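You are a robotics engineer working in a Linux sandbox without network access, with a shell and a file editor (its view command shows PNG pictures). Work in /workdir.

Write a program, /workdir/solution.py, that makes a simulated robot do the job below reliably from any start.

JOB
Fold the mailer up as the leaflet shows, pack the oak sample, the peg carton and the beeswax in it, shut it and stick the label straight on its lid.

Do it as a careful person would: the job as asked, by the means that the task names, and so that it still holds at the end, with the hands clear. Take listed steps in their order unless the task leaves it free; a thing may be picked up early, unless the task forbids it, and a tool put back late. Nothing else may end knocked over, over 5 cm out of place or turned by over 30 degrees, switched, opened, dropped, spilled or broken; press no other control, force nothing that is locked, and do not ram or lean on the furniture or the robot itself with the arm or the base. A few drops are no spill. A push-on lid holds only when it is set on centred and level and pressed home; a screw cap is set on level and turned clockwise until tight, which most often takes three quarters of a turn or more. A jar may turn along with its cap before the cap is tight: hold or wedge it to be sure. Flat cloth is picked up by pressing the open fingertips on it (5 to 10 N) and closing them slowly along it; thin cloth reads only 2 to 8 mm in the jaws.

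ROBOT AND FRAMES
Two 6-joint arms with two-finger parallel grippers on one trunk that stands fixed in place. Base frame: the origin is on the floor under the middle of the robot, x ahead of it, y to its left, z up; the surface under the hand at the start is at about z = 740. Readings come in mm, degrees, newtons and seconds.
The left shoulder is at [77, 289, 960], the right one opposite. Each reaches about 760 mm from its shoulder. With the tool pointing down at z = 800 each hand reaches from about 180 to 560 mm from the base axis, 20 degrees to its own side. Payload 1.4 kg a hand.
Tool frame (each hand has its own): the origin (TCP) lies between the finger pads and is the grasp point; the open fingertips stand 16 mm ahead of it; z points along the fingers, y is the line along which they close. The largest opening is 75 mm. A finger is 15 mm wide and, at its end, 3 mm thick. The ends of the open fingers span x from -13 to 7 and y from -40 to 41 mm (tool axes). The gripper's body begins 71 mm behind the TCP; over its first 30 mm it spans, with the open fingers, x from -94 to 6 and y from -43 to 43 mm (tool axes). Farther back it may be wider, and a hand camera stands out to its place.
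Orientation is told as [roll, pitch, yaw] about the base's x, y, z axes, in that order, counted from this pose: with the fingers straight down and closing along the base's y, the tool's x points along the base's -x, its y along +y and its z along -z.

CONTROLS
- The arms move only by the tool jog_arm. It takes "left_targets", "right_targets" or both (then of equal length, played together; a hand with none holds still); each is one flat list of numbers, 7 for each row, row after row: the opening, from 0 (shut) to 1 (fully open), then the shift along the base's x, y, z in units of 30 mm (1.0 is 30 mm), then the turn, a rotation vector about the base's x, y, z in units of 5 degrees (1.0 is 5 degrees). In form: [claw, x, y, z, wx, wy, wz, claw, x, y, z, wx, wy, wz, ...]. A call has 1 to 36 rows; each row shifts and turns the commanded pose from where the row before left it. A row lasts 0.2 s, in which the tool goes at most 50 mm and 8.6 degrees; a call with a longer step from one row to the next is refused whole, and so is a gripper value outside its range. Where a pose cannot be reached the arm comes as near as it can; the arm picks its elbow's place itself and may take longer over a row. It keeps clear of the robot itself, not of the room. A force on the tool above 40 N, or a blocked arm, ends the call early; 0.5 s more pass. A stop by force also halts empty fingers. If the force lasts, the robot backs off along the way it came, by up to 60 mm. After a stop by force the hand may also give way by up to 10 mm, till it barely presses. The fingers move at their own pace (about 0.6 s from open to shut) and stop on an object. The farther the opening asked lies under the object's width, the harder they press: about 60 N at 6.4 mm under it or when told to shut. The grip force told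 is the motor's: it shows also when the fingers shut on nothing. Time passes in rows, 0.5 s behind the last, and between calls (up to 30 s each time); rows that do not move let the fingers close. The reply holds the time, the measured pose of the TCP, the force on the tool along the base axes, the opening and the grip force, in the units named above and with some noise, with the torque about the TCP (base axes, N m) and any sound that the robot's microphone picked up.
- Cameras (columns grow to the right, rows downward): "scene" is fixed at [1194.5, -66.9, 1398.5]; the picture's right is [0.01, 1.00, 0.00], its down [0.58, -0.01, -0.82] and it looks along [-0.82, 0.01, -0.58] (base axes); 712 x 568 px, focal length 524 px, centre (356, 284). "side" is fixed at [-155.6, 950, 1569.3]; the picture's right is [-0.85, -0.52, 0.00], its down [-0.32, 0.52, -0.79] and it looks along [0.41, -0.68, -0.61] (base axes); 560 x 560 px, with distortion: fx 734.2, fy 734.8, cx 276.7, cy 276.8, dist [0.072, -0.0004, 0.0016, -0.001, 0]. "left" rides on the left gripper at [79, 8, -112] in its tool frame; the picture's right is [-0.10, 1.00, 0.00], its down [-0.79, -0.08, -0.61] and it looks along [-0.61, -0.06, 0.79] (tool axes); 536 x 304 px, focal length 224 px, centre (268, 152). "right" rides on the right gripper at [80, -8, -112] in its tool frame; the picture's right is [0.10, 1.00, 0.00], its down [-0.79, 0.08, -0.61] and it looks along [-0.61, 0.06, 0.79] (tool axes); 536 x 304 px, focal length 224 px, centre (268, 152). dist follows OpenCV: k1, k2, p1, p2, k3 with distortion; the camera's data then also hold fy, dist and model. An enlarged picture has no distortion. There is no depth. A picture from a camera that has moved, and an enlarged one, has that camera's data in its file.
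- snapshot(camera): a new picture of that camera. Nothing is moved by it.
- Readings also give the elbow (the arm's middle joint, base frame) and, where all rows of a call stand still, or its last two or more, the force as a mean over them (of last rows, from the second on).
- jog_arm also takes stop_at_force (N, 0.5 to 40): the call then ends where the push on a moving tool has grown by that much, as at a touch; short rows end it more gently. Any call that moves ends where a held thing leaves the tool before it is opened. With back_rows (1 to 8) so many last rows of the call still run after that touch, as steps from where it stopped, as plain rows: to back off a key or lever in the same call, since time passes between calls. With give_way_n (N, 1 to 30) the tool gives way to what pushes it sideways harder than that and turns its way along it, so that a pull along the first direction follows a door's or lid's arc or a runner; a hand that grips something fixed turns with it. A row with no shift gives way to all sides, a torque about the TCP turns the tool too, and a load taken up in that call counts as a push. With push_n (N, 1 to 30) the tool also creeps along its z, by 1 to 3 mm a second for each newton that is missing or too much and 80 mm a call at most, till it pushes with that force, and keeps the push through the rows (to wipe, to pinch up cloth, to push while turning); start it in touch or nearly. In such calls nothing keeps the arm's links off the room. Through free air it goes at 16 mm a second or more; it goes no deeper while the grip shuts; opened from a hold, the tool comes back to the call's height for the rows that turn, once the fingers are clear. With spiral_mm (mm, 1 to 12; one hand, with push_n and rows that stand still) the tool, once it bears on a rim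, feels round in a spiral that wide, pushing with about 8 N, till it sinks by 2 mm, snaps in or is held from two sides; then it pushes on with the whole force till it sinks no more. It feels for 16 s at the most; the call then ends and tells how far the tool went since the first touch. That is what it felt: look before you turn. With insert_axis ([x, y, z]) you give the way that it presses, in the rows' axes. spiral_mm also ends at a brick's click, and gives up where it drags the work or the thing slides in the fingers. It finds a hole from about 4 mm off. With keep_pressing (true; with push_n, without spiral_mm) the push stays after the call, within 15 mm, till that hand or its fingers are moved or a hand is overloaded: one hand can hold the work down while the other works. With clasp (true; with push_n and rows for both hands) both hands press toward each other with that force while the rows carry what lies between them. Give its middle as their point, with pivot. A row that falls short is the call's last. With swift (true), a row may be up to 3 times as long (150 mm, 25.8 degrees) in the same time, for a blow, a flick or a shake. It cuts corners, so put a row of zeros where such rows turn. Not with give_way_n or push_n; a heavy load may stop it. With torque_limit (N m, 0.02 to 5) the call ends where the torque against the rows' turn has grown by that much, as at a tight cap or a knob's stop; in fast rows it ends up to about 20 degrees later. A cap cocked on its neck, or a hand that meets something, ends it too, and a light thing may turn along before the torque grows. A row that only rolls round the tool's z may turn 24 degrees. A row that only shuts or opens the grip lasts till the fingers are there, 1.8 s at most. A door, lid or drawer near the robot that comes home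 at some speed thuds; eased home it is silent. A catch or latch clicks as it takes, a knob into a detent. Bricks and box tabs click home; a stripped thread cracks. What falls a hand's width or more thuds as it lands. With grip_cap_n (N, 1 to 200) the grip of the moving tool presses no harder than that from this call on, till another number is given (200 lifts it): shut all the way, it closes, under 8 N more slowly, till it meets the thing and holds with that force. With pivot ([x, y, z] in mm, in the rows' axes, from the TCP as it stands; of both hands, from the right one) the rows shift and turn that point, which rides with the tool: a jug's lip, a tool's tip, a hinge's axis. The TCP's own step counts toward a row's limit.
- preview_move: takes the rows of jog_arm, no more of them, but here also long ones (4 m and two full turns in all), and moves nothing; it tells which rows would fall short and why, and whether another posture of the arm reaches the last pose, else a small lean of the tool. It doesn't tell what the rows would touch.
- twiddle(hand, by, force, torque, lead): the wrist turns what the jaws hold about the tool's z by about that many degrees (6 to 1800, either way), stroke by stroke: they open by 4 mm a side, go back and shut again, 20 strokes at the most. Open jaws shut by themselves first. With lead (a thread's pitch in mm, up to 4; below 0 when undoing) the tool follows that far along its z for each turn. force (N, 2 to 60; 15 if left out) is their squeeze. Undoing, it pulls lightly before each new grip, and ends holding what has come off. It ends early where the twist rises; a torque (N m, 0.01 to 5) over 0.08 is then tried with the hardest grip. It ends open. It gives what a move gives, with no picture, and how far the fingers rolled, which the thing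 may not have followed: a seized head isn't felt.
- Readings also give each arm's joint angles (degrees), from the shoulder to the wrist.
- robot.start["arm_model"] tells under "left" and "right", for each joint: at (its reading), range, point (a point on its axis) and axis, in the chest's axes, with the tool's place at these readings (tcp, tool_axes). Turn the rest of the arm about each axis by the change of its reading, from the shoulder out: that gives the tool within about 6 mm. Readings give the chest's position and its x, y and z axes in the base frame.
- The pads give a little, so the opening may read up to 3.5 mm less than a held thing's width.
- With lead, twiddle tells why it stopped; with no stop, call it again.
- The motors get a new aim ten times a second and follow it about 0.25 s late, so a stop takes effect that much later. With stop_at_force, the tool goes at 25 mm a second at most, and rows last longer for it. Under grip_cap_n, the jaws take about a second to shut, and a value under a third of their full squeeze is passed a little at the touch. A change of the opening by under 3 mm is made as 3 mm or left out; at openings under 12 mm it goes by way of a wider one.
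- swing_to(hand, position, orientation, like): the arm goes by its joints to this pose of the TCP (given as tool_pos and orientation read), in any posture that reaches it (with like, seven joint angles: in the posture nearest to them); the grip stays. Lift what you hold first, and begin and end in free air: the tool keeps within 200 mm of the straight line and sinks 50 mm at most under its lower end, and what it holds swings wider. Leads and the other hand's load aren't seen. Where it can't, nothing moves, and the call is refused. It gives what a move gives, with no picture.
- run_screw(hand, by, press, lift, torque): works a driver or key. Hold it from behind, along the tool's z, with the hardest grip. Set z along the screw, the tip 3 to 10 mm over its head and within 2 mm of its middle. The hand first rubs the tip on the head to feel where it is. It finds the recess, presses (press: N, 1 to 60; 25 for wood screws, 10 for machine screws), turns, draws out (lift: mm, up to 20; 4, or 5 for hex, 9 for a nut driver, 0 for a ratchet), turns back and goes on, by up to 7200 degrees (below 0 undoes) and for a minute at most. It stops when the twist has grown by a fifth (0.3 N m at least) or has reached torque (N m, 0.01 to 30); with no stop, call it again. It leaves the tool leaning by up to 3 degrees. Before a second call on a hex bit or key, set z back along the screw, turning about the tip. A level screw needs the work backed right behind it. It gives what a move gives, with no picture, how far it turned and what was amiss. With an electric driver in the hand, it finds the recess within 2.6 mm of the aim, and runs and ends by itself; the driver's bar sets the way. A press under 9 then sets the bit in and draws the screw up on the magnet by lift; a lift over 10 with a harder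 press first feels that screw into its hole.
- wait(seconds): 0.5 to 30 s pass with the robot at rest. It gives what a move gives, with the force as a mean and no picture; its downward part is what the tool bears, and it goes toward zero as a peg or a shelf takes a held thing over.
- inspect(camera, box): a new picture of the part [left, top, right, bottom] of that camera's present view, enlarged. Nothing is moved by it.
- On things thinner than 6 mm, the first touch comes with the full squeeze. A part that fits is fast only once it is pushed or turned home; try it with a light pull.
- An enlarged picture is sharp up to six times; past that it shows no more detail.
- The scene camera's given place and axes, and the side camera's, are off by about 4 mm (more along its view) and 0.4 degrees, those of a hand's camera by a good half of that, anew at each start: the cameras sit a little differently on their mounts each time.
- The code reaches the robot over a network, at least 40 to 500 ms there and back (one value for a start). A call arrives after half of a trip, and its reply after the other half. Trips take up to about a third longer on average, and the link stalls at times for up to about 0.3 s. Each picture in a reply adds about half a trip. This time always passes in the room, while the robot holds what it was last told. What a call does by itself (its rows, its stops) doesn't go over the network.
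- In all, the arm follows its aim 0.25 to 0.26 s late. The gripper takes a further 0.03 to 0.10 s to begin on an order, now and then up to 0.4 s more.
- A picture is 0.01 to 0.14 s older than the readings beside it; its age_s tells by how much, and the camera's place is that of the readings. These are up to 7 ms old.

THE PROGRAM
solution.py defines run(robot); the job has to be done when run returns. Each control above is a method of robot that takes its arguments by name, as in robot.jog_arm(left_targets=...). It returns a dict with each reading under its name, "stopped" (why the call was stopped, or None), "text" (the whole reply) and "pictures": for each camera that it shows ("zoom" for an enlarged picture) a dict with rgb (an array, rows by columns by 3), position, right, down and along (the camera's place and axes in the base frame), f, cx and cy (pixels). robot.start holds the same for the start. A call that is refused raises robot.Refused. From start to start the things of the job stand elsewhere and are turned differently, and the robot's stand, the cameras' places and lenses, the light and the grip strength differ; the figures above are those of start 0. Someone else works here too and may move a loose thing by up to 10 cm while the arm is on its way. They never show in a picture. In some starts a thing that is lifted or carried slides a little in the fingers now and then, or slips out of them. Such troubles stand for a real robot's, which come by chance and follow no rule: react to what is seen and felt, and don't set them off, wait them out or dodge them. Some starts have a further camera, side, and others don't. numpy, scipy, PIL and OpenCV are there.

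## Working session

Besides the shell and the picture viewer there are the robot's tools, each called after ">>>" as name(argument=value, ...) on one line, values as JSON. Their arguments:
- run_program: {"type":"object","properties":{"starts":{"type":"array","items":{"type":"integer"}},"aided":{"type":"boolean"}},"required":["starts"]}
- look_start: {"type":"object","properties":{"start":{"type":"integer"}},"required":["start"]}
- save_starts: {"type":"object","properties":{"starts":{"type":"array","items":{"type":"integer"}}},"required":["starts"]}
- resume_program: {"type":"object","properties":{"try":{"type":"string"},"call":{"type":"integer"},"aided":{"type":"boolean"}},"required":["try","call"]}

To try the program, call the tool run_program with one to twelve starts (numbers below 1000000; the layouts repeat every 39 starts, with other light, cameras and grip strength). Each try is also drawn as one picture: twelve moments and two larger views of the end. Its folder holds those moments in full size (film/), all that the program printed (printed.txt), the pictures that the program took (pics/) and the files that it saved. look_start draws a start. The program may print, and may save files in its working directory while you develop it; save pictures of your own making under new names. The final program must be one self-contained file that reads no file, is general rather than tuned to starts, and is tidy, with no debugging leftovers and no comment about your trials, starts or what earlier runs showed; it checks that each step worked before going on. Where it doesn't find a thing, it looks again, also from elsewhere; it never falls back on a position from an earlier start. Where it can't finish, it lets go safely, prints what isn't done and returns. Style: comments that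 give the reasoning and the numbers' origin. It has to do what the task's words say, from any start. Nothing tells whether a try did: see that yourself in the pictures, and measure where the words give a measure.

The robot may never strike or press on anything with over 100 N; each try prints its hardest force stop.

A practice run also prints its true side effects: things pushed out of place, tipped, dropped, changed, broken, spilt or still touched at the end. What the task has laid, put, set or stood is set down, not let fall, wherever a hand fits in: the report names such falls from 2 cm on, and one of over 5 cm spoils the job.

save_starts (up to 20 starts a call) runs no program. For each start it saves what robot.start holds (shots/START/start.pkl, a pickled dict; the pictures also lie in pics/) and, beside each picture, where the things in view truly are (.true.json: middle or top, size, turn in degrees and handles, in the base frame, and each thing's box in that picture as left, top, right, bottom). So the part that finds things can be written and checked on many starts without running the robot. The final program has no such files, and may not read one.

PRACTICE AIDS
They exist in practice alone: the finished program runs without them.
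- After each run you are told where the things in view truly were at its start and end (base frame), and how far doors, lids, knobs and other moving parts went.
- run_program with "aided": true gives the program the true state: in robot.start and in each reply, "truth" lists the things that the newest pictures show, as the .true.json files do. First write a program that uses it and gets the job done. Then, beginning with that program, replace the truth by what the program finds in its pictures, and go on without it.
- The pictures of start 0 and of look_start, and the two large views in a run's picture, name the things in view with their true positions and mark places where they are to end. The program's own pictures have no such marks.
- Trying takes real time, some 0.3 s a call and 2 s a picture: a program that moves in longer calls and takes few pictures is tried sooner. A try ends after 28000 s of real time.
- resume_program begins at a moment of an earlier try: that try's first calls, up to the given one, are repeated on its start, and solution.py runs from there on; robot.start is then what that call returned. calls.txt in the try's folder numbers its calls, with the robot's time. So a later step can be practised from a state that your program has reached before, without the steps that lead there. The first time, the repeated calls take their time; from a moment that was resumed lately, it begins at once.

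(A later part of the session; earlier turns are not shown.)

```bash
cd /workdir && cat src/d_move.py src/e_work.py
```

```text
# ---------------------------------------------------------------- moving

OPEN = 75.0
ROW = 0.2
# Degrees that each joint gives for a newton metre.
GIVE = np.array([0.72, 0.72, 0.72, 5.7, 5.7, 5.7])


class Hindered(Exception):
    """A step did not go as it should."""


class Aim:
    """Where a hand is to be: its true pose, its opening, and the force that it is to put on the tool point `at`."""

    def __init__(self, tool, width, force=(0, 0, 0), at=(0, 0, 16)):
        self.tool, self.width, self.force, self.at = tool, width, np.array(force, float), np.array(at, float)

    def moved(self, T):
        return Aim(T @ self.tool, self.width, T[:3, :3] @ self.force, self.at)

    def but(self, width=None, force=None):
        return Aim(self.tool, self.width if width is None else width, self.force if force is None else force, self.at)

    def drawn_back(self, by):
        return self.moved(shift(*-by * self.tool[:3, 2]))

    def mirrored(self):
        flip = np.diag([-1.0, 1, 1, 1]) @ self.tool @ np.diag([1.0, -1, 1, 1])
        return Aim(flip, self.width, self.force * (-1, 1, 1), self.at * (1, -1, 1))

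    def toward(self, other, share):
        tool = nudge(between(self.tool, other.tool) * share, self.tool[:3, 3]) @ self.tool
        return Aim(tool, other.width, self.force + (other.force - self.force) * share, other.at)


def aim(point, camera, lean=(0, 0), width=0.0, force=(0, 0, 0), at=(0, 0, 16)):
    """The hand with its point `at` on `point`, fingers down, the camera's side toward the bearing `camera`,
    and its top leant toward +u and then toward +v by `lean`."""
    turn = spin(-X, lean[1]) @ spin(Y, lean[0]) @ spin(Z, camera) @ spin(X, 180)
    return Aim(shift(*point) @ turn @ shift(*-np.array(at, float)), width, force, at)


def fingertip(width, finger=0):
    """The corners of a fingertip (+1 or -1 along the tool's y), or of both (0)."""
    sides = [s * (width / 2 + y) for s in ([finger] if finger else [1, -1]) for y in (0, 4.5)]
    return np.array([(x, y, 16.3) for x in (-8.5, 7) for y in sides])


def touch(point, way, camera, lean=(0, 0), width=0.0, force=(0, 0, 0), finger=0):
    """As `aim`, with the fingertip that leads along `way` just touching the plane across it at `point`."""
    corners = fingertip(width, finger)
    middle = corners.mean(0)
    turn = aim(point, camera, lean).tool[:3, :3]
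    ahead = ((corners - middle) @ turn.T @ way).max()
    return aim(np.array(point) - ahead * np.array(way), camera, lean, width, force, middle)


def finger_skin(width, finger):
    """Points on the edges of a finger's last 44 mm (or of both fingers'), from its outline in the pictures."""
    z = np.arange(16.3, -28, -1.5)
    slope, back = np.interp(-z, (-16.3, 0, 20, 33), (-8.5, -19.5, -32, -48)), np.interp(-z, (-16.3, 0, 12, 28), (4.5, 5.5, 8, 14))
    return np.concatenate([np.c_[x + 0 * z, s * (width / 2 + y) + 0 * z, z] for s in ([finger] if finger else [1, -1])
                           for x, y in ((7, 0), (7, back), (-8.5, back), (slope, 0), (slope, 4.5))])


def against(panel, frame, spot, camera, lean, width=0.0, finger=0, force=(0, 0, 0)):
    """The hand with its fingertip behind `spot` of a panel, so near that the finger touches the outer face.
    `force` is told in the flat blank's axes."""
    tip = fingertip(width, finger).mean(0)
    hand = aim(apply(frame, (*spot, 0)), camera, lean, width, frame[:3, :3] @ force, tip)
    skin = apply(inverse(frame) @ hand.tool, finger_skin(width, finger))
    over = skin[owner_at(skin) == list(PANELS).index(panel) + 1, 2].max()
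    return hand.moved(shift(*-over * frame[:3, 2]))


def hooked(frame, edge, inward, camera, lean, tip, overlap=0.0, along=0.0, across=0.0, width=0.0):
    """The hand with its point `tip` reaching `overlap` past a panel's edge, behind its outer face. It pushes
    `along` the panel (`inward` from the edge) and `across` it."""
    inward, normal = frame[:3, :3] @ inward, frame[:3, 2]
    hand = aim(apply(frame, (*edge, 0)), camera, lean, width, along * inward + across * normal, tip)
    fingers = hand.tool[:3, 2]
    return hand.moved(shift(*overlap * (fingers if fingers @ normal < 0 else inward)))


class Arm:
    """Turns aims into rows. The joints stick till the command leads them by a certain angle, which is learnt."""

    def __init__(self, world, hand, start):
        self.world, self.hand, self.chain = world, hand, world.chains[hand]
        self.lead = np.outer([-1, 1], [0.3, 1.0, 0.8, 0.6, 0.6, 0.4])
        self.way, self.adrift = np.zeros(6), False
        self.read(start)
        self.command, self.aim, self.aim_q = self.told, Aim(self.tool(), OPEN), self.q

    def read(self, reply):
        turn = Rotation.from_euler("xyz", reply[self.hand + "_orientation"], degrees=True).as_matrix()
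        self.told = pose(turn @ np.diag([-1.0, 1, -1]), reply[self.hand + "_tool_pos"])
        self.q = self.chain.solve(self.told, np.array(reply[self.hand + "_joint angles"])[REAL_JOINTS])[0]
        self.width = reply[self.hand + "_width"]
        self.force = np.array(reply[self.hand + "_contact_force"])

    def tool(self):
        return self.world.correction(self.hand, self.q, self.way) @ self.told

    def torques(self, q, goal):
        wrench = np.r_[goal.force, np.cross(goal.tool[:3, :3] @ goal.at, goal.force) * np.radians(1)]
        return wrench @ self.chain.jacobian(q) / np.radians(1) / 1000

    def row(self, goal):
        q = self.aim_q
        for _ in range(2):
            q = self.chain.solve(inverse(self.world.correction(self.hand, q, self.way)) @ goal.tool, q)[0]
        told = inverse(self.world.correction(self.hand, q, self.way)) @ goal.tool
        load = GIVE * self.torques(q, goal)
        change = q - self.aim_q + 0.3 * (load - GIVE * self.torques(self.aim_q, self.aim))
        self.way = np.clip(self.way + change / 0.1, -1, 1)
        lead = self.lead.mean(0) + (self.lead[1] - self.lead[0]) / 2 * self.way + load
        command = self.chain.forward(q + lead)[0] @ inverse(self.chain.forward(q)[0]) @ told
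        step = between(self.command, command)
        self.command, self.aim, self.aim_q = command, goal, q
        n = int(max(np.linalg.norm(step[:3]) / 48, np.linalg.norm(step[3:]) / 8.3)) + 1
        return [[goal.width / OPEN, *(step[:3] / n / 30), *(step[3:] / n / 5)]] * n

    def learn(self):
        lead = self.chain.solve(self.command, self.q)[0] - self.q
        for side, moved in enumerate((self.way < -0.99, self.way > 0.99)):
            self.lead[side, moved] += 0.7 * np.clip(lead - self.lead[side], -0.8, 0.8)[moved]

    def restart(self):
        """Lets the next move set out from where the hand is, not from where it was to be."""
        self.aim, self.aim_q = Aim(self.tool(), self.aim.width), self.q


class Rig:
    """The robot, as told in the world's true frame."""

    def __init__(self, robot):
        self.robot = robot
        self.world = World(robot.start)
        self.arms = {hand: Arm(self.world, hand, robot.start) for hand in HANDS}
        self.carrying = None
        self.fixed = [name for name in robot.start["pictures"] if name not in HANDS]
        for hand in HANDS:
            self.world.mounts[hand] = find_mount(View(robot.start["pictures"][hand]), hand)[0]

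    def call(self, tool, **arguments):
        return getattr(self.robot, tool)(**arguments)

    def play(self, paths, speed, rest=0, **options):
        """Takes each hand through its aims (the hands' n-th aims together) at `speed` mm a second."""
        marks, last = [], {hand: self.arms[hand].aim for hand in paths}
        for k in range(max(map(len, paths.values()))):
            ends, count = {hand: path[min(k, len(path) - 1)] for hand, path in paths.items()}, 1
            for hand, end in ends.items():
                change = between(last[hand].tool, end.tool)
                length = max(np.linalg.norm(change[:3]), np.linalg.norm(change[3:]) * 3,
                             np.linalg.norm(end.force - last[hand].force) * 2)
                count = max(count, length / (speed * ROW), np.linalg.norm(change[3:]) / 7.5)
            count = int(np.ceil(count - 0.05))
            marks += [{hand: last[hand].toward(end, (i + 1) / count) for hand, end in ends.items()} for i in range(count)]
            last = ends
        marks += [last] * rest
        while marks:
            rows, ends = {hand: [] for hand in marks[0]}, [0]
            while len(ends) <= len(marks) and ends[-1] < 30:
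                for hand, mark in marks[len(ends) - 1].items():
                    rows[hand] += self.arms[hand].row(mark)
                ends.append(max(map(len, rows.values())))
                for made in rows.values():
                    made += [[made[-1][0]] + [0] * 6] * (ends[-1] - len(made))
            reply = self.call("jog_arm", **options, **{
                hand + "_targets": [float(x) for row in made for x in row] for hand, made in rows.items()})
            for arm in self.arms.values():
                arm.read(reply)
            done, stop = len(ends) - 1, reply["stopped"] or "out of reach" in reply["text"] and "a pose was out of reach"
            if stop:
                holding = {hand: arm.aim for hand, arm in self.arms.items() if hand not in rows and arm.aim.force.any()}
                for hand in HANDS if reply["stopped"] else rows:
                    self.arms[hand].command, self.arms[hand].adrift = self.arms[hand].told, True
                    self.arms[hand].restart()
                # Card that slips from the jaws, where it was only being bent, is no reason to give up.
                if self.carrying or "left the tool" not in stop:
                    raise Hindered(stop)
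                done = min(np.searchsorted(ends, int(re.search(r"row (\d+)", stop)[1])), len(marks) - 1)
                marks = [{**mark, **holding} for mark in marks]
            marks = marks[done:]
        return reply

    def go(self, speed=170, within=None, **paths):
        """Through free air; with `within`, it corrects till the fingertips are so many mm from the last aims."""
        for _ in range(4):
            for hand in paths:
                self.arms[hand].restart()
            self.play(paths, speed, rest=1 if within else 0)
            for hand in paths:
                self.arms[hand].learn()
            paths = {hand: path[-1:] for hand, path in paths.items() if within and np.linalg.norm(
                apply(self.arms[hand].tool(), path[-1].at) - apply(path[-1].tool, path[-1].at)) > within}
            if not paths:
                break

    def anchor(self, hand):
        """A stop leaves the commanded pose unknown; in free air, a swing to where the hand is sets it anew."""
        arm = self.arms[hand]
        turn = Rotation.from_matrix(arm.told[:3, :3] @ np.diag([-1.0, 1, -1])).as_euler("xyz", degrees=True)
        arm.command, arm.adrift = arm.told, False
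        arm.read(self.call("swing_to", hand=hand, position=arm.told[:3, 3].tolist(), orientation=turn.tolist()))

    def push(self, speed=50, rest=0, **options):
        """In touch with something: the lag tells nothing about the joints' friction then."""
        return self.play({hand: options.pop(hand) for hand in HANDS if hand in options}, speed, rest, **options)

    def view(self, name, picture=None):
        view = View(picture or self.call("snapshot", camera=name)["pictures"][name])
        view.name = name
        if name in HANDS:
            view.q, view.way = self.arms[name].q, self.arms[name].way
        self.world.place(view)
        view.hidden = np.maximum(*(hand_mask(view, arm.tool(), arm.width) for arm in self.arms.values()))
        return view

    def look(self, *names, **options):
        return self.world.fit([self.view(name) for name in names], **options)


# ---------------------------------------------------------------- folding

def hinge(crease, angle):
    _, at, axis, _ = PANELS[crease]
    return spin(axis, angle, at)


def steps(first, last, size=14):
    return np.linspace(first, last, int(abs(last - first) / size) + 2)


def blend(x, knots, *rows):
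    """Each row's value at x, of values told at the knots."""
    return [np.interp(x, knots, row) for row in rows]


def raised_to(hand, z):
    return hand.moved(shift(z=max(z - apply(hand.tool, hand.at)[2], 0)))


OTHER = {"left": "right", "right": "left"}
NOTHING = np.zeros(3)
# A right fit finds 35 to 80 % of the edges (the arms hide the rest), a wrong one under 15 %.
FITS = 0.27
PARKED = aim((200, -10, 100), 0, (20, 0), OPEN)


class Worker(Rig):
    """Moves about the mailer. All are told in its frame, as for the right hand; the left mirrors them."""

    def require(self, holds, complaint):
        if not holds:
            raise Hindered(complaint)

    def placed(self, hand, aims):
        return [(a.mirrored() if hand == "left" else a).moved(self.world.floor()) for a in aims]

    def own(self, hand):
        """The hand's last aim, as the moves tell it."""
        last = self.arms[hand].aim.moved(inverse(self.world.floor()))
        return last.mirrored() if hand == "left" else last

    def angle(self, crease):
        return self.world.angles()[crease]

    def panel(self, hand, name, changed=()):
        """A panel's frame as the hand's moves tell it, with some creases at other angles than now."""
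        angles = {crease.replace(hand, "right") if hand in crease else crease.replace("right", "left"): angle
                  for crease, angle in self.world.angles().items()}
        return panel_frames(np.eye(4), {**angles, **dict(changed)})[name]

    def move(self, hand, *aims, **options):
        self.go(**options, **{hand: self.placed(hand, aims)})

    def press(self, hand, *aims, speed=50, rest=0, **options):
        return self.play({hand: self.placed(hand, aims)}, speed, rest, **options)

    def route(self, hand, goal, height):
        """A way through the air with the fingertips at least so high. It follows the joints, which keeps them in range."""
        arm = self.arms[hand]
        ends = [raised_to(end, TABLE + height) for end in (arm.aim.but(force=NOTHING), goal)]
        first, last = postures(hand, np.array([end.tool for end in ends]))[0]
        path = ends[:1]
        for share in np.linspace(0, 1, int(np.abs(last - first).max() / 25) + 2)[1:-1]:
            path.append(Aim(arm.chain.forward(first + (last - first) * share)[0], goal.width))
            path[-1].tool[2, 3] = ends[0].toward(ends[1], share).tool[2, 3]
        return path + [ends[1], goal]

    def travel(self, hand, goal, height, **options):
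        self.go(**{hand: self.route(hand, goal, height)}, **options)

    def park(self, *hands):
        paths = {}
        for hand in hands:
            now, (goal,) = self.arms[hand].aim.but(force=NOTHING), self.placed(hand, [PARKED])
            change = between(now.tool, goal.tool)
            if np.linalg.norm(change[3:]) > 110:
                paths[hand] = self.route(hand, goal, 105)
            elif np.abs(change).max() > 4 or now.width < OPEN:
                paths[hand] = [raised_to(now, TABLE + 105), goal]
        if paths:
            self.go(**paths)
        for hand in hands:
            if self.arms[hand].adrift:
                self.anchor(hand)

    def survey(self, ranges=(), slid=3, cameras=HANDS):
        """Looks how the mailer lies; `ranges` tell between which angles the creases that were worked on may be."""
        world, views = self.world, [self.view(name) for name in cameras]
        ranges, before, tries = dict(ranges), (world.x.copy(), world.P.copy()), []
        for reach in (slid, max(slid, 25), 60, 120):
            world.x, world.P = before[0].copy(), before[1].copy()
            for view in views:
                world.place(view)
            choices = {index: world.x[index] + np.linspace(-1, 1, 15 if reach < 40 else 29) * span
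                       for index, span in zip(world.at["mailer"], (reach, reach, min(reach / 2, 40))) if reach > 5}
            choices.update({world.index(crease): steps(*span, 2.5) for crease, span in ranges.items()})
            world.search(views, choices)
            for crease in ranges:
                world.expect(crease, self.angle(crease), 4)
            world.loosen(min(reach, 20), min(reach, 20) / 3)
            good, sought = world.fit(views)
            tries.append((good / max(sought, 60), world.x, world.P))
            if tries[-1][0] > FITS:
                break
        share, x, P = max(tries, key=lambda tried: tried[0])
        world.x, world.P = (x, P) if share > FITS / 2 else before
        self.require(share > FITS / 2, "the mailer does not look as it should")
        self.require(abs(flat((x - before[0])[world.at["mailer"]])) < slid + 30, "the mailer has been moved")

    def holds(self, hand):
        return self.arms[hand].aim.force.any()

    def hold(self, hand, spot, camera, lean, width=0, force=22):
        """Presses the mailer on the table with the fingertips."""
        down = touch((*spot, CARD), -Z, camera, lean, width)
        self.move(hand, down.moved(shift(z=105)), down.moved(shift(z=6)))
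        self.press(hand, down, down.but(force=-force * Z), speed=70)

    def let_go(self, hand):
        self.press(hand, self.own(hand).but(force=NOTHING), speed=100)
        self.park(hand)
```

```bash
cd /workdir && cat src/j_fold.py
```

```text
# ---------------------------------------------------------------- folding

TOWARD = {"back": 1, "front": -1}


# A point on the cut edge of each panel that has to come up off the table.
EDGES = {"back ear": (144, 88), "front ear": (144, -88), "outer": (235.3, 0)}


# A step is done when its crease is past `least` degrees; after a mishap, the creases may be anywhere in `ranges`.
Step = namedtuple("Step", "what action crease least ranges")


def roll_ranges(hand):
    return {f"{hand} {crease}": (0, 92) for crease in ("outer", "top", "inner")}


class Folder(Pusher):
    def pad(self, hand, crease, angle, overlap, along=0.0, across=0.0):
        """The outer finger's pad on the cut edge of an ear or side flap; from 35 degrees on it slips down behind it."""
        frame = self.panel(hand, "right " + crease, {"right " + crease: angle})
        lean = np.interp(angle, (10, 60), (18 if crease == "outer" else 8, 27))
        overlap = np.interp(angle, (35, 70), (overlap, 10))
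        return hooked(frame, EDGES[crease], -X, -90, (lean, 0), (0, -16, 16.3), overlap, along, across, 32)

    def take_edge(self, hand, ear):
        """Brings the pad to bear on the edge, as low as the table lets it. Returns how far it reaches under the edge."""
        rest = self.angle(f"{hand} {ear}")
        overlap = np.clip(apply(self.panel(hand, "right " + ear), (*EDGES[ear], 0))[2], 0, 10)
        on = self.pad(hand, ear, rest, overlap)
        clear, down = on.moved(shift(overlap / 2 - 0.5)).but(40), -3 * Z * (overlap < 10)
        self.move(hand, clear.moved(shift(z=5)), speed=80, within=1)
        self.press(hand, clear.but(force=down), speed=30, rest=1)
        self.press(hand, on.but(force=down / 3 - 3.5 * X), speed=30, rest=1); self.show("edge", hand)
        return rest, overlap

    def fold_ear(self, hand, ear):
        """Folds an ear flat on its wall, from where it springs back upright. The pad's friction lifts a flat edge only
        till it pops over, at some 20 degrees; but the crease then keeps it a few mm up, and the pad gets a better hold."""
        name = f"{hand} {ear}"
        self.hold(OTHER[hand], *(((70, 37), 0, (30, -2)) if ear == "back ear" else ((76, -39), 0, (33, 2))))
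        over = self.pad(hand, ear, 0, 0).but(40).moved(shift(4, 0, 25))
        self.move(hand, over.moved(shift(z=85)))
        for _ in range(10):
            self.move(hand, over)
            self.survey({name: (0, 30)}, 1)
            rest, overlap = self.take_edge(hand, ear)
            top = 174 if overlap > 2.8 else 24
            path = [self.pad(hand, ear, a, overlap, np.interp(a, (30, 75), (3.5, 0)), 1.2) for a in steps(rest, top, 10)[1:]]
            self.press(hand, *path[:2], speed=50)
            self.press(hand, *path[2:], *[self.pad(hand, ear, top, 10, 0, 4)] * (top > 90), speed=70, rest=1); self.show("top", hand)
            if top < 90:
                self.move(hand, path[-1].but(40, NOTHING).moved(shift(14, 0, 5)))
                self.world.expect(name, rest + 3, 4)
                continue
            back = [self.pad(hand, ear, a, 10) for a in steps(top, 82, 25)]
            self.press(hand, *back, back[-1].moved(shift(15)), speed=170)
            self.move(hand, over.moved(shift(25, 0, 60)))
            self.world.expect(name, 93, 4)
            self.survey({name: (0, 100)})
            if self.angle(name) > 80:
                self.park(hand)
                return self.let_go(OTHER[hand])
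        raise Hindered(f"the {name} did not come up")

    def crease_flap(self, hand):
        """A side flap is too stiff for the pad's friction. The other hand lifts the blank by the ear next to it, so
        that the pad gets well under the flap's edge, and sets it down again."""
        other, ear = OTHER[hand], self.angle(f"{hand} front ear")

        def holding(angle, height=0.0, force=0.0):
            jaws = aim(apply(hinge("left front ear", angle), (-133, -100, CARD / 2)), -90, (angle - 90, 0), 0, -force * Z, (0, 0, 10))
            # The blank tips about its far corner, the line from the wing to the tuck flap, 377 mm from the ear.
            return jaws.moved(spin(unit((-71, 84, 0)), np.degrees(height / 377), (141, 214, 0)))

        self.stand_by(hand)
        self.pinch(other, holding(104).moved(shift(0.8 * (ear - 104))), 200)
        self.press(other, holding(112), holding(112, 40, -1), speed=80, rest=1); self.show("lifted", other)
        on = self.pad(hand, "outer", 17, 13).moved(shift(5))
        self.move(hand, on.but(44).moved(shift(6, 0, 50)), on.but(44).moved(shift(6)), within=2)
        self.press(hand, on.but(force=-3 * X), speed=40, rest=1); self.show("edge", hand)
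        self.play({other: self.placed(other, [holding(112), holding(112, 0, 8)]),
                   hand: self.placed(hand, [self.pad(hand, "outer", 22, 13, 3, 1.2)])}, 50, 1); self.show("down", hand, other)
        self.press(hand, *[self.pad(hand, "outer", a, 13, np.interp(a, (30, 75), (3, 0)), 1.2) for a in steps(22, 60, 10)[1:]], speed=70, rest=1)
        self.show("top", hand, other)
        back = [self.pad(hand, "outer", a, 13) for a in steps(60, 20)]
        self.press(hand, *back, back[-1].but(44).moved(shift(8)), speed=120)
        self.stand_by(hand)
        self.press(other, holding(102, 0, 4), speed=100)
        self.unpinch(other)
        self.park(hand)
        self.world.expect(f"{hand} outer", 24, 4)
        self.survey({f"{hand} outer": (0, 40), f"{hand} front ear": (80, 105)}, 8)

    def pinching(self, wall, angle, lean, width=0.0, press=0.0, turn=0.0):
        """The jaws round the corner of an ear; they push toward the wall's crease (`press`) and round it (`turn`)."""
        s = TOWARD[wall]
        point = apply(hinge(wall, angle), (88.5, s * 106, 44.5))
        radius = unit((point - (0, s * 59, CARD / 2)) * (0, 1, 1))
        return aim(point, -90, (0, lean), width, turn * np.cross(s * X, radius) - press * radius, (0, 0, 10))

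    def pinch(self, hand, around, grip, thickness=CARD):
        around = around.but(34, NOTHING)
        self.move(hand, around.moved(shift(0, -20, 70)), around, within=2)
        self.press(hand, around.but(0), rest=9, grip_cap_n=grip); self.show("pinched", hand)
        self.require(0.8 < self.arms[hand].width < thickness + 3, "the card is not in the jaws")

    def unpinch(self, hand):
        loose = self.own(hand).but(force=NOTHING)
        self.press(hand, loose, speed=100)
        self.press(hand, loose.but(30), rest=2, grip_cap_n=200)
        tip = apply(loose.tool, (0, 0, 16))
        away = max(np.degrees(np.arcsin(-loose.tool[1, 2])), 0)
        self.move(hand, loose.but(30).moved(shift(0, -30, 40) @ spin(X, away, tip)))
        self.park(hand)

    def raise_front(self, hand):
        """Sets the front wall upright by its ear. The lid leaves no room to turn the hand with it, so the ear turns
        between jaws that barely press."""
        rest = self.angle("front")

        def pinching(angle):
            turn = np.interp(angle, (rest - 10, 10 + 1.8 * rest), (0, 5.5))
            return self.pinching("front", angle, np.interp(angle, (rest, 91), (-24, -12)), 0, 0, turn)

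        self.pinch(hand, pinching(rest), 4)
        self.press(hand, *[pinching(a) for a in steps(rest, 95, 10)], speed=60); self.show("front", hand)
        self.press(hand, pinching(95).moved(shift(z=-6)).but(force=-12 * Z), rest=1); self.show("up", hand)
        self.world.expect("front", 90, 3)

    def stroke(self, hand, wall, last, lean):
        """Turns a wall on to `last` degrees by a firm grip on its ear, taken with the given lean, and keeps hold of it.
        The hand turns with the wall and presses down beside the crease, so that the blank needs no other hold."""
        first, s = self.angle(wall), TOWARD[wall]

        def turned(angle, force, torque=300.0):
            tool = self.pinching(wall, first, lean).moved(hinge(wall, angle - first)).tool
            return Aim(tool, 0, -force * Z, apply(inverse(tool), (88.5, s * (59 - torque / force), 0)))

        self.pinch(hand, self.pinching(wall, first, lean), 200)
        if self.arms[OTHER[hand]].aim.width == 0:
            self.press(hand, turned(first, 4, 150), speed=60)
            self.unpinch(OTHER[hand])
        self.press(hand, *[turned(a, np.interp(a, (30, 90), (4, 10))) for a in steps(first, last, 8)[1:]], speed=50, rest=1)
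        self.show(f"{wall} {last}", hand)
        self.world.expect(wall, last - 1, 2)
        self.survey({wall: (last - 15, last + 5)}, 8)

    def crease_front(self):
        if self.angle("front") < 20:
            self.stroke("right", "front", 33, -5)
        self.stroke("left", "front", 70, -16)
        self.stroke("right", "front", 94, -20)
        self.unpinch("right")
        self.world.expect("front", 45, 4)
        self.survey({"front": (20, 70)}, 6)

    def bend_lid_back(self, hand):
        def pushing(angle, force):
            frame = self.panel(hand, "lid", {"lid": angle})
            return touch(apply(frame, (68, 215, CARD)), -frame[:3, 2], -34, (16, -26), 0, -force * frame[:3, 2])

        near = pushing(0, 0).moved(shift(y=-20))
        self.move(hand, near.moved(shift(60, -30, 20)), near)
        self.press(hand, *[pushing(a, 2) for a in steps(0, -66)], speed=80, rest=1); self.show("bent", hand, OTHER[hand])
        self.press(hand, *[pushing(a, 0) for a in steps(-66, -15)], near, near.moved(shift(60, -30, 0)), speed=170)
        self.park(hand)
        self.world.expect("lid", -32, 4)
        self.survey({"lid": (-50, 5), "back": (50, 70)}, 6)

    def astride(self, tilt, force=0.0, height=66.7):
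        """The open fingers on the top edges of both ears, or with a tilt on the back one alone."""
        level = aim((88.5, 0, height), 0, (20, 0), 65, at=(-0.7, 0, 16.3))
        tilted = level.moved(spin(-X, tilt, (0, 35, height)))
        return Aim(tilted.tool, 65, -force * Z, (-0.7, -35 if tilt else -3, 16.3))

    def close_walls(self, hand):
        other = OTHER[hand]
        down = self.astride(9)
        self.move(other, down.moved(shift(20, -10, 50)), down.moved(shift(z=8)), within=1.5)
        self.press(other, down, self.astride(9, 16), speed=40, rest=1); self.show("landed", other)
        self.unpinch(hand); self.show("alone", other)
        self.survey({"back": (60, 95), "lid": (-60, 0)}, 4)
        self.raise_front(hand)
        self.press(other, self.astride(0, 22), speed=30, rest=1); self.show("both", other)
        self.unpinch(hand); self.show("alone", other)
        self.survey({"back": (60, 95), "front": (40, 95), "lid": (-60, 0)}, 4)

    def rolled(self, hand, outer, top, inner):
        return self.panel(hand, "right inner", {"right outer": outer, "right top": top, "right inner": inner})

    def roll_side(self, hand):
        def pushing(outer, top, inner, force):
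            frame = self.rolled(hand, outer, top, inner)
            lean = blend(top + inner, (0, 66, 90, 180), (24, 20, 20, 0), (-6, -18, -18, -8))
            point = apply(frame, (np.interp(inner, (0, 90), (221, 211)), -19, 0))
            width = OPEN if top < 90 else (np.interp(inner, (60, 90), (101, 96)) - point[0]) / cos(lean[0])
            return touch(point, frame[:3, 2], -90, lean, width, force * frame[:3, 2], 1)

        def lifting(outer, force):
            width = np.interp(outer, (45, 90), (10, OPEN))
            return hooked(self.rolled(hand, outer, 0, 0), (235.3, -12), -X, -90, (24, -6), (0, width / 2 + 4.5, 16.3), 14,
                          force * np.interp(outer, (40, 75), (1.5, 0)), force, width)

        rest = self.angle(hand + " outer")
        near = lifting(rest, 0).moved(shift(8))
        self.move(hand, near.moved(shift(10, 0, 40)), near, within=2)
        self.press(hand, *[lifting(a, np.interp(a, (rest, 85), (0.5, 1.3))) for a in steps(rest, 90)], speed=70); self.show("upright", hand)
        self.press(hand, *[pushing(90, a, 0, 2.5) for a in steps(15, 90)], speed=70); self.show("level", hand)
        self.press(hand, *[pushing(90, 90, a, 3) for a in steps(0, 45, 10)[1:]], speed=50); self.show("45", hand)
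        self.press(hand, *[pushing(90, 90, a, np.interp(a, (45, 80), (3, 0))) for a in steps(45, 72, 10)[1:]], speed=50); self.show("72", hand)
        # The tabs scrape on the floor. Rolling the squeezing hand outward draws the inner wall up by the 2 mm they need.
        for lean, grip in ((0, 18), (13, 25), (13, 200), (0, 200), (18, 200), (0, 200)):
            self.press(hand, aim((88.5, -19, 29), -90, (lean, -8), 0, -3 * Z), rest=4, grip_cap_n=grip); self.show(f"pinched {lean}", hand)
            if self.arms[hand].width < 11:
                break
        self.require(self.arms[hand].width < 11, f"the {hand} inner wall did not go down")
        shut = aim((89.7, -19, 29), -90, (0, -8), 32)
        self.press(hand, shut, rest=3, grip_cap_n=200); self.show("opened", hand)
        self.move(hand, shut.moved(shift(0, -15, 70)))
        for crease in ("outer", "top", "inner"):
            self.world.expect(f"{hand} {crease}", 90, 0.5)
        self.survey((), 3)
        down = aim((87, 0, 72), -90, (0, -8), 0)
        self.move(hand, down.moved(shift(z=25)), down.moved(shift(z=7)), within=1.5)
        self.press(hand, down.but(force=-13 * Z), speed=30, rest=2); self.show("home", hand)
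        self.let_go(hand)

    def hold_side(self, hand):
        on = self.astride(0, 0, 73)
        self.move(hand, on.moved(shift(z=35)), on.moved(shift(z=7)), within=2)
        self.press(hand, on, self.astride(0, 20, 73), speed=60); self.show("holds", hand)

    def raise_walls(self):
        """Raises the back and front walls, and locks them with the right side's roll."""
        if self.angle("back") < 20:
            self.stroke("right", "back", 32, -6)
        self.stroke("left", "back", 63, -6)
        if self.angle("lid") > -22:
            self.bend_lid_back("right")
        self.stroke("right", "back", 94, -6)
        self.close_walls("right")
        self.roll_side("right")
        self.let_go("left")
        self.survey()

    def roll_left(self):
        self.hold_side("right")
        self.roll_side("left")
        self.let_go("right")
        self.survey()

    def drag(self, lie):
        """Takes the mailer to a lie by a rolled side wall, or else by an upright ear."""
        change, choices = shift(*lie[:2], TABLE) @ spin(Z, lie[2]) @ inverse(self.world.floor()), []
        for hand in HANDS:
            if self.angle(f"{hand} inner") > 80:
                handles = [(aim((89.7, -19, 45), -90, (0, -8)), 12)]
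            else:
                handles = [(self.pinching(wall, self.angle(wall), -5 - self.angle(wall) * 0.3), CARD)
                           for wall in TOWARD if self.angle(f"{hand} {wall} ear") > 80]
            for handle, thickness in handles:
                tool = self.placed(hand, [handle])[0].tool
                margins = self.hand_margins(hand, np.array([tool, change @ tool]), self.room.feeder(), 34)
                choices.append((min(margins.min(), 1) + thickness / 50 - abs(tool[1, 3] - 100 * SIDE[hand]) / 1e4, hand, handle, thickness))
        _, hand, handle, thickness = max(choices, key=lambda choice: choice[0])
        self.stand_by(OTHER[hand])
        self.pinch(hand, handle, 200 if thickness == CARD else 25, thickness)
        self.push(60, 2, **{hand: [self.arms[hand].aim.moved(change)]}); self.show("dragged", hand)
        self.world.reset(self.world.at["mailer"], lie, (3, 3, 1.5))
        self.unpinch(hand)
        self.park(*HANDS)
        self.survey((), 20)

    def ear_steps(self):
        return [Step(f"fold the {hand} {ear}", partial(self.fold_ear, hand, ear), f"{hand} {ear}", 80, {f"{hand} {ear}": (0, 100)})
                for hand in ("right", "left") for ear in ("back ear", "front ear")]

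    def box_steps(self):
        return [*(Step(f"crease the {hand} flap", partial(self.crease_flap, hand), f"{hand} outer", 14, {f"{hand} outer": (0, 40)})
                  for hand in ("right", "left")),
                Step("crease the front wall", self.crease_front, "front", 38, {"front": (0, 70)}),
                Step("raise the walls and roll the right side", self.raise_walls, "right inner", 80,
                     {"back": (0, 95), "front": (20, 95), "lid": (-50, 5), **roll_ranges("right")}),
                Step("roll the left side", self.roll_left, "left inner", 80, roll_ranges("left"))]
```

```bash
cd /workdir && cat src/m_plan.py src/n_job.py src/y_dev.py
```

```text
# ---------------------------------------------------------------- choosing where to fold

class Rehearsal(Shutter):
    """Goes through the moves without the robot, with the mailer at the origin, and notes where hands and card get to."""

    def __init__(self, rig):
        self.world = World(rig.robot.start)
        self.arms = {hand: Arm(self.world, hand, rig.robot.start) for hand in HANDS}
        for hand, arm in self.arms.items():
            arm.aim = self.placed(hand, [PARKED])[0]
        self.moments, self.card, self.aside = [], [], set()

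    def play(self, paths, *_, **options):
        self.aside -= set(paths)
        for k in range(max(map(len, paths.values()))):
            ends = {hand: paths[hand][min(k, len(paths[hand]) - 1)] if hand in paths else arm.aim for hand, arm in self.arms.items()}
            count = int(max(np.abs(between(self.arms[hand].aim.tool, ends[hand].tool) / (30, 30, 30, 15, 15, 15)).max() for hand in paths)) + 1
            self.moments += [{hand: arm.aim.toward(ends[hand], (i + 1) / count) for hand, arm in self.arms.items() if hand not in self.aside}
                             for i in range(count)]
            for hand in paths:
                self.arms[hand].aim = ends[hand]
        frames = np.array(list(self.world.frames().values()))[EDGE_PANEL]
        self.card.append(np.einsum("nij,nj->ni", frames[:, :3, :3], EDGE_POINT) + frames[:, :3, 3])
        return {}

    def go(self, speed=None, within=None, **paths):
        self.play(paths)

    def route(self, hand, goal, height):
        return [raised_to(self.arms[hand].aim.but(force=NOTHING), TABLE + height), goal]

    def stand_by(self, *hands):
        self.park(*hands)
        self.aside |= set(hands)

    def survey(self, *_, **options):
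        return 1

    def require(self, holds, complaint):
        pass

    def show(self, *_):
        pass


class Script:
    """What a rehearsal needs, wherever the mailer lies."""

    def __init__(self, rehearsal):
        def distinct(hands, moments):
            tools = np.array([[moment[hand].tool for hand in hands] for moment in moments])
            keep = thinned((tools[..., :3, :] * (60, 60, 60, 1)).reshape(len(tools), -1), 15)
            return [(tools[keep, k], np.array([moments[i][hand].width for i in keep])) for k, hand in enumerate(hands)]

        def underside(points):
            points = points[np.argsort(points[:, 2])]
            return points[thinned(points[:, :2], 10)]

        self.poses = {hand: distinct([hand], [moment for moment in rehearsal.moments if hand in moment])[0] for hand in HANDS}
        pairs = distinct(HANDS, [moment for moment in rehearsal.moments if len(moment) == 2])
        lie = shift(390) @ spin(Z, -90)
        nearest = np.argsort(arms_apart(*[(lie @ tools, widths) for tools, widths in pairs]))[:40]
        self.pairs = [(tools[nearest], widths[nearest]) for tools, widths in pairs]
        self.hands = underside(np.vstack([hand_points(*poses)[0].reshape(-1, 3) for poses in self.poses.values()]))
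        self.card = underside(np.vstack(rehearsal.card))

    def margins(self, world, room, x, y, yaw):
        lie = shift(x, y) @ spin(Z, yaw)
        hands, card = apply(lie, self.hands), apply(lie, self.card)
        tips = hands[hands[:, 2] < TABLE + 5]
        return np.r_[room.clearance(hands, room.feeder()).min() / 14, room.clearance(card, room.feeder()).min() / 12,
                     outside(hands, *CROSSBAR).min() / 25, -room.off_table(flat(tips)).max(initial=-99) / 12,
                     arms_apart(*[(lie @ tools, widths) for tools, widths in self.pairs]).min() / 25,
                     np.concatenate([arm_margins(world, room, hand, lie @ self.poses[hand][0]).min(1) for hand in HANDS])]


def rehearse(rig):
    rehearsal, scripts = Rehearsal(rig), {}
    for part, moves in (("ears", rehearsal.ear_steps()), ("box", rehearsal.box_steps()), ("lid", rehearsal.lid_steps())):
        rehearsal.moments, rehearsal.card = [], []
        for step in moves:
            step.action()
        scripts[part] = Script(rehearsal)
    return scripts


# ---------------------------------------------------------------- the job

def area(points):
    """The part of the table's grid that points cover."""
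    covered = np.zeros(TABLE_GRID.shape, np.uint8)
    cells = (flat(points) - TABLE_GRID[0, 0]) / CELL + 0.5 + 0.5j
    covered[tuple(np.clip(part, 0, n - 1).astype(int) for part, n in zip((cells.real, cells.imag), covered.shape))] = 1
    return cv2.morphologyEx(covered, cv2.MORPH_CLOSE, np.ones((8, 8))) > 0


class Packer(Labeller):
    def cost(self, parts, lie):
        return sum(shortfall(self.scripts[part].margins(self.world, self.room, *lie)).sum() for part in parts)

    def best_lie(self, *parts):
        """Where the mailer has to lie for these parts of the job, and how short of room the arms still are there."""
        def cost(lie):
            return self.cost(parts, lie) + 1e-6 * np.sum(((lie - (390, 5, -90)) * (3, 1, 4)) ** 2)

        tried = sorted((np.array([x, y, yaw]) for x in (340, 370, 400) for y in range(-150, 151, 50) for yaw in (-125, -110, -95, -80)), key=cost)
        found = min((minimize(cost, lie, method="Nelder-Mead", options=dict(
            initial_simplex=lie + np.r_[np.zeros((1, 3)), np.diag([15, 25, 6])], xatol=1, fatol=0.02, maxfev=60))
            for lie in tried[:3]), key=lambda result: result.fun)
        return found.x, found.fun

    def choose_lies(self):
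        both, cost = self.best_lie("ears", "box")
        self.lies = {"ears": both, "box": both, "lid": self.best_lie("lid")[0]}
        if cost > 0.6:
            (ears, first), (box, second) = self.best_lie("ears"), self.best_lie("box")
            if first + second < cost - 0.3:
                self.lies.update(ears=ears, box=box)
        self.say('lies', self.lies, cost)

    def busy_area(self):
        """Where the blank will be pushed along, and where card and hands will come down to the goods' height."""
        now, parts = self.world.x[self.world.at["mailer"]], []
        for part, lie in self.lies.items():
            script, turn = self.scripts[part], (lie[2] - now[2] + 180) % 360 - 180
            points = apply(shift(*lie[:2]) @ spin(Z, lie[2]), np.vstack([script.hands, script.card]))
            parts.append(points[points[:, 2] < TABLE + 32])
            for share in np.linspace(0.3, 1, 8) if part == "ears" else ():
                parts.append(apply(shift(*(now + (lie - now) * share)[:2]) @ spin(Z, now[2] + turn * share), EDGE_POINT))
        # Beside the box, the hand needs room to take a good.
        return Plan(area(np.vstack(parts + [solid(grid(flat(self.lies["lid"]) + 45, 155, 175, 10), 0).reshape(-1, 3)])))

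    def clear_table(self):
        busy = self.busy_area()

        def room_of(good):
            return busy.distance[good.beyond(TABLE_GRID, good.place, good.yaw) < 0].min()

        for good in sorted(self.room.goods, key=room_of):
            if room_of(good) < 22:
                self.carry(good, *self.depots(good, busy), 25)

    def settle(self, part):
        """Brings the mailer to where this part of the job can be done, unless it lies well enough."""
        goal = self.lies[part]
        for _ in range(16):
            now = self.world.x[self.world.at["mailer"]]
            off = apart(*self.lie(), (flat(goal[None]), heading(goal[2:])))[0]
            if off < 9 or off < 35 and self.cost([part], now) < self.cost([part], goal) + 0.35:
                return self.park(*HANDS)
            if max(self.world.angles().values()) > 80:
                self.drag(goal)
            else:
                self.push_blank(*self.next_push((flat(goal[None]), heading(goal[2:])), 12))
        raise Hindered("the mailer could not be brought within reach")

    def packed(self, good):
        return np.all(np.abs(apply(inverse(self.world.floor()), solid(good.place, TABLE))[:2]) < (65, 38))

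    def pack(self, good):
        """The fingers only fit in the middle of the box, so the goods are stacked there."""
        self.park(*HANDS)
        self.survey()
        below = sum(other.size[2] for other in self.room.goods if self.packed(other))
        self.carry(good, [self.world.floor() @ shift(0, 0, CARD + below) @ spin(Z, 180)], [0], 97, -210 * self.world.floor()[:3, 0])
        self.press("left", self.own("left").but(OPEN), rest=1)
        if not self.spot(good, self.toned([self.view("left")]), 60):
            self.search_for(good)

    def recover(self, ranges):
        """Sets down what is carried, lets go of all, draws the hands back and looks at everything afresh."""
        self.withdraw()
        for cameras in (HANDS, HANDS + tuple(self.fixed)):
            try:
                return self.survey(ranges, 12, cameras)
            except Hindered:
                pass

    def withdraw(self):
        good, self.carrying = self.carrying, None
        for arm in self.arms.values():
            arm.restart()
        if good and self.arms["left"].width > good.size[1] - 6:
            held = self.arms["left"].aim
            self.push(50, 2, left=[held.moved(shift(z=TABLE + 4 - apply(held.tool, held.at)[2]))])
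            self.arms["left"].restart()
        loose = {hand: arm.aim.but(min(max(arm.width + 8, 30), OPEN)) for hand, arm in self.arms.items()}
        self.push(rest=3, grip_cap_n=200, **{hand: [one] for hand, one in loose.items()})
        self.go(speed=90, **{hand: [one.drawn_back(60 * (one.tool[2, 3] < TABLE + 90 or one.tool[2, 2] > -0.8))] for hand, one in loose.items()})
        self.park(*HANDS)
        if good:
            good.base = 0
            self.search_for(good)

    def attempt(self, what, action, done, ranges=(), tries=4):
        for _ in range(tries):
            try:
                action()
                if done():
                    return
                self.say('NOT DONE', what)
            except (Hindered, self.robot.Refused) as trouble:
                self.say('TROUBLE', what, trouble)
            self.recover(ranges)
            if done() and ranges:
                return
        raise Hindered(f"could not {what}")

    def fold(self, part, step):
        def action():
            if not any(map(self.holds, HANDS)):
                self.settle(part)
            step.action()

        self.attempt(step.what, action, lambda: self.angle(step.crease) > step.least, step.ranges)

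    def prepare(self):
        self.explore()
        self.choose_lies()

    def agenda(self):
        """What is to be done, in order."""
        self.scripts = rehearse(self)
        return [("look round", self.prepare),
                ("make room", partial(self.attempt, "make room", self.clear_table, lambda: True)),
                *((step.what, partial(self.fold, "ears", step)) for step in self.ear_steps()),
                *((step.what, partial(self.fold, "box", step)) for step in self.box_steps()),
                ("bring the box", partial(self.attempt, "bring the box", partial(self.settle, "lid"), lambda: True)),
                *((f"pack {k}", lambda k=k: self.attempt("pack", partial(self.pack, self.room.goods[k]), partial(self.packed, self.room.goods[k]))) for k in range(3)),
                *((step.what, partial(self.fold, "lid", step)) for step in self.lid_steps()),
                ("stick the label", self.stick_label)]


import resource, pickle, os, copy, time, traceback, glob, re
np.set_printoptions(precision=1, suppress=True, linewidth=200)
FAKE = os.environ.get('V'); NUMBER = int(FAKE or re.findall(r'start(\d+)', os.getcwd())[-1])
class Stub:
    def __init__(s, robot, start): s.robot, s.start = robot, start
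    def __getattr__(s, k): return getattr(s.robot, k)
def freeze(o):
    if isinstance(o, (Room, Plan, Thing)): return ('#', type(o).__name__, freeze(o.__dict__))
    if callable(o): return ('#', 'fn', o.__name__)
    return {k: freeze(v) for k, v in o.items()} if isinstance(o, dict) else [freeze(v) for v in o] if isinstance(o, list) else o
def thaw(o):
    if isinstance(o, tuple) and o[:1] == ('#',):
        if o[1] == 'fn': return globals()[o[2]]
        r = object.__new__(globals()[o[1]]); r.__dict__.update(thaw(o[2])); return r
    return {k: thaw(v) for k, v in o.items()} if isinstance(o, dict) else [thaw(v) for v in o] if isinstance(o, list) else o
TOP = globals().get('Packer', Folder)
class Dev(TOP):
    def __init__(s, robot):
        s.n = 0; s.tr = {}; s.fits = []; s.out = open('log.txt', 'a'); s.clock = 0; s.done = None; s.fresh = []; c = None; now = robot.start
        if now['clock'] > 1:
            f = min(glob.glob(f'/workdir/ckpt/{NUMBER}_*.pkl'), key=lambda f: (round(abs(float(f[:-4].split('_')[-1]) - now['clock']), 1), -os.path.getmtime(f)))
            c = pickle.load(open(f, 'rb')); robot = Stub(robot, c.get('start') or pickle.load(open(f'/workdir/ckpt/start{NUMBER}.pkl', 'rb'))); s.say('resumed', f, now['clock'])
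        s.upd(robot.start); s.cams = {k: View(v) for k, v in robot.start['pictures'].items() if k not in HANDS}
        super().__init__(robot)
        if c:
            s.__dict__.update(thaw(c['dev'])); s.world.__dict__.update(c['world'])
            for h, a in s.arms.items():
                a.__dict__.update(c[h]); a.aim = Aim(**c[h + 'aim']); a.read(now)
        fit = s.world.fit
        def logged(views, *a, **o):
            w = s.world; x, P = w.x.copy(), w.P.copy(); g = fit(views, *a, **o); vs = []
            for v in views:
                v = copy.copy(v); v.rgb = v.rgb.clip(0, 255).astype(np.uint8); v.tones = None; vs.append(v.__dict__)
            s.dump(dict(n=s.n, views=vs, x0=x, P0=P, x=w.x.copy(), mounts=w.mounts, truth={k: s.tr[k] for k in s.fresh}))
            if s.done: s.say(f'   look {s.n} {g[0]}/{g[1]}', w.x[w.at['mailer']], ' '.join(f'{s.short(k)}={a:.0f}' for k, a in w.angles().items() if abs(a) > 1.5), '|', s.state())
            return g
        s.world.fit = logged
    def checkpoint(s, name):
        s.done = name
        if FAKE: return
        s.call('wait', seconds=0.5)
        f = f'/workdir/ckpt/start{NUMBER}.pkl'
        if not os.path.exists(f): pickle.dump(s.robot.start, open(f, 'wb'))
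        c = dict( dev=freeze({k: v for k, v in s.__dict__.items() if k in ('n', 'tr', 'done') + KEEP}), world={k: v for k, v in s.world.__dict__.items() if k not in ('chains', 'fit')})
        for h, a in s.arms.items(): c[h] = {k: v for k, v in a.__dict__.items() if k not in ('world', 'chain', 'aim')}; c[h + 'aim'] = a.aim.__dict__
        pickle.dump(c, open(f'/workdir/ckpt/{NUMBER}_{name.replace(" ", "-")}_{s.clock}.pkl', 'wb')); s.say(f'== {name} done at call {s.n} t={s.clock:.0f}')
    def upd(s, r):
        for t in r.get('truth', []): s.tr[t['name']] = t
        if 'truth' in r: s.fresh = [t['name'] for t in r['truth']]
        s.clock = r.get('clock', s.clock)
        if 'left_grip_force' in r: s.last = r
    def call(s, tool, **a):
        r = super().call(tool, **a); s.n += 1; s.upd(r)
        if tool in ('jog_arm', 'swing_to', 'wait'):
            extra = [l for l in r['text'].split('\n') if not any(l.startswith(k) for k in ('clock', 'left_', 'right_', 'chest', 'left joints allow', 'right joints allow', 'stops so far'))]
            extra += [(k, v) for k, v in r.items() if k not in s.robot.start and k != 'truth' and not k.startswith(HANDS)]
            if extra: s.say('  ', s.n, extra)
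        return r
    def say(s, *a): print(*a, file=s.out, flush=True)
    def short(s, k): return ''.join(w[0] for w in k.split()) if ' ' in k else k[:2]
    def now(s, k, default=0): return s.tr.get('mailer ' + k, {}).get('now', default)
    def zoom(s, name, P, half):
        v = s.cams[name]; p = v.project(P); h = half * v.f[0] / v.depth(P)
        return s.call('inspect', camera=name, box=[int(p[0] - h), int(p[1] - h), int(p[0] + h), int(p[1] + h)])
    def peek(s, half=200):
        for n in s.cams: s.zoom(n, s.world.floor()[:3, 3] + (0, 0, 50), half)
    def state(s):
        m = s.tr.get('mailer')
        return ("M=%.0f,%.0f,%.0f,%.0f,%.0f " % (*m['centre'], m['yaw'], m['tilt']) if 'mailer' in s.fresh else '') + ' '.join(s.short(n[7:]) + f"={s.tr[n]['now']:.0f}" for n in s.fresh if abs(s.tr[n].get('now', 0)) >= 1.5)
    def show(s, tag, *hs):
        B = inverse(s.world.floor()); out = f"{s.n} t={s.clock:.0f} {tag}:"
        for h in hs:
            a = s.arms[h]; p = apply(B @ a.tool(), a.aim.at)
            out += f" {h[0]} {np.round(p).astype(int)} err{np.round(p - apply(B @ a.aim.tool, a.aim.at)).astype(int)} w{a.width:.1f} g{s.last[h + '_grip_force']:.0f} F{np.round(B[:3, :3] @ a.force).astype(int)}"
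        s.say(out, s.state())
    def seen(s, th, score, place, yaw):
        t = s.tr.get(th.name); e = ''
        if t: e = 'err %.1f %.1f %.1f z=%.0f tilt=%.0f%s' % ((place - flat(t['centre'])).real, (place - flat(t['centre'])).imag, 0 if th.corner else (yaw - t['yaw'] + 90) % 180 - 90, t['centre'][2], t['tilt'], '' if th.name in s.fresh else ' old')
        s.say(f'   seen {s.n} {th.name} {score:.2f} {place:.0f} {yaw:.0f}', e)
    def dump(s, fit):
        with open('fits.pkl', 'ab') as f: pickle.dump(fit, f)
    def save(s):
        pickle.dump(dict(start={k: v for k, v in s.robot.start.items() if k != 'pictures'}), open('log.pkl', 'wb'))
KEEP = ('room', 'lies')
def run(robot):
    t0 = time.time(); d = Dev(robot); todo = stages(d); names = [n for n, _ in todo]
    try:
        for name, step in todo[names.index(d.done) + 1 if d.done else 0:]:
            step(); d.checkpoint(name)
    except Exception as e: d.say('FAILED', name, traceback.format_exc() if not isinstance(e, Hindered) else e)
    d.say('END', d.n, d.clock, 'cpu', round(time.process_time()), 'wall', round(time.time() - t0), 'MB', resource.getrusage(0).ru_maxrss // 1000)
    d.save()
```

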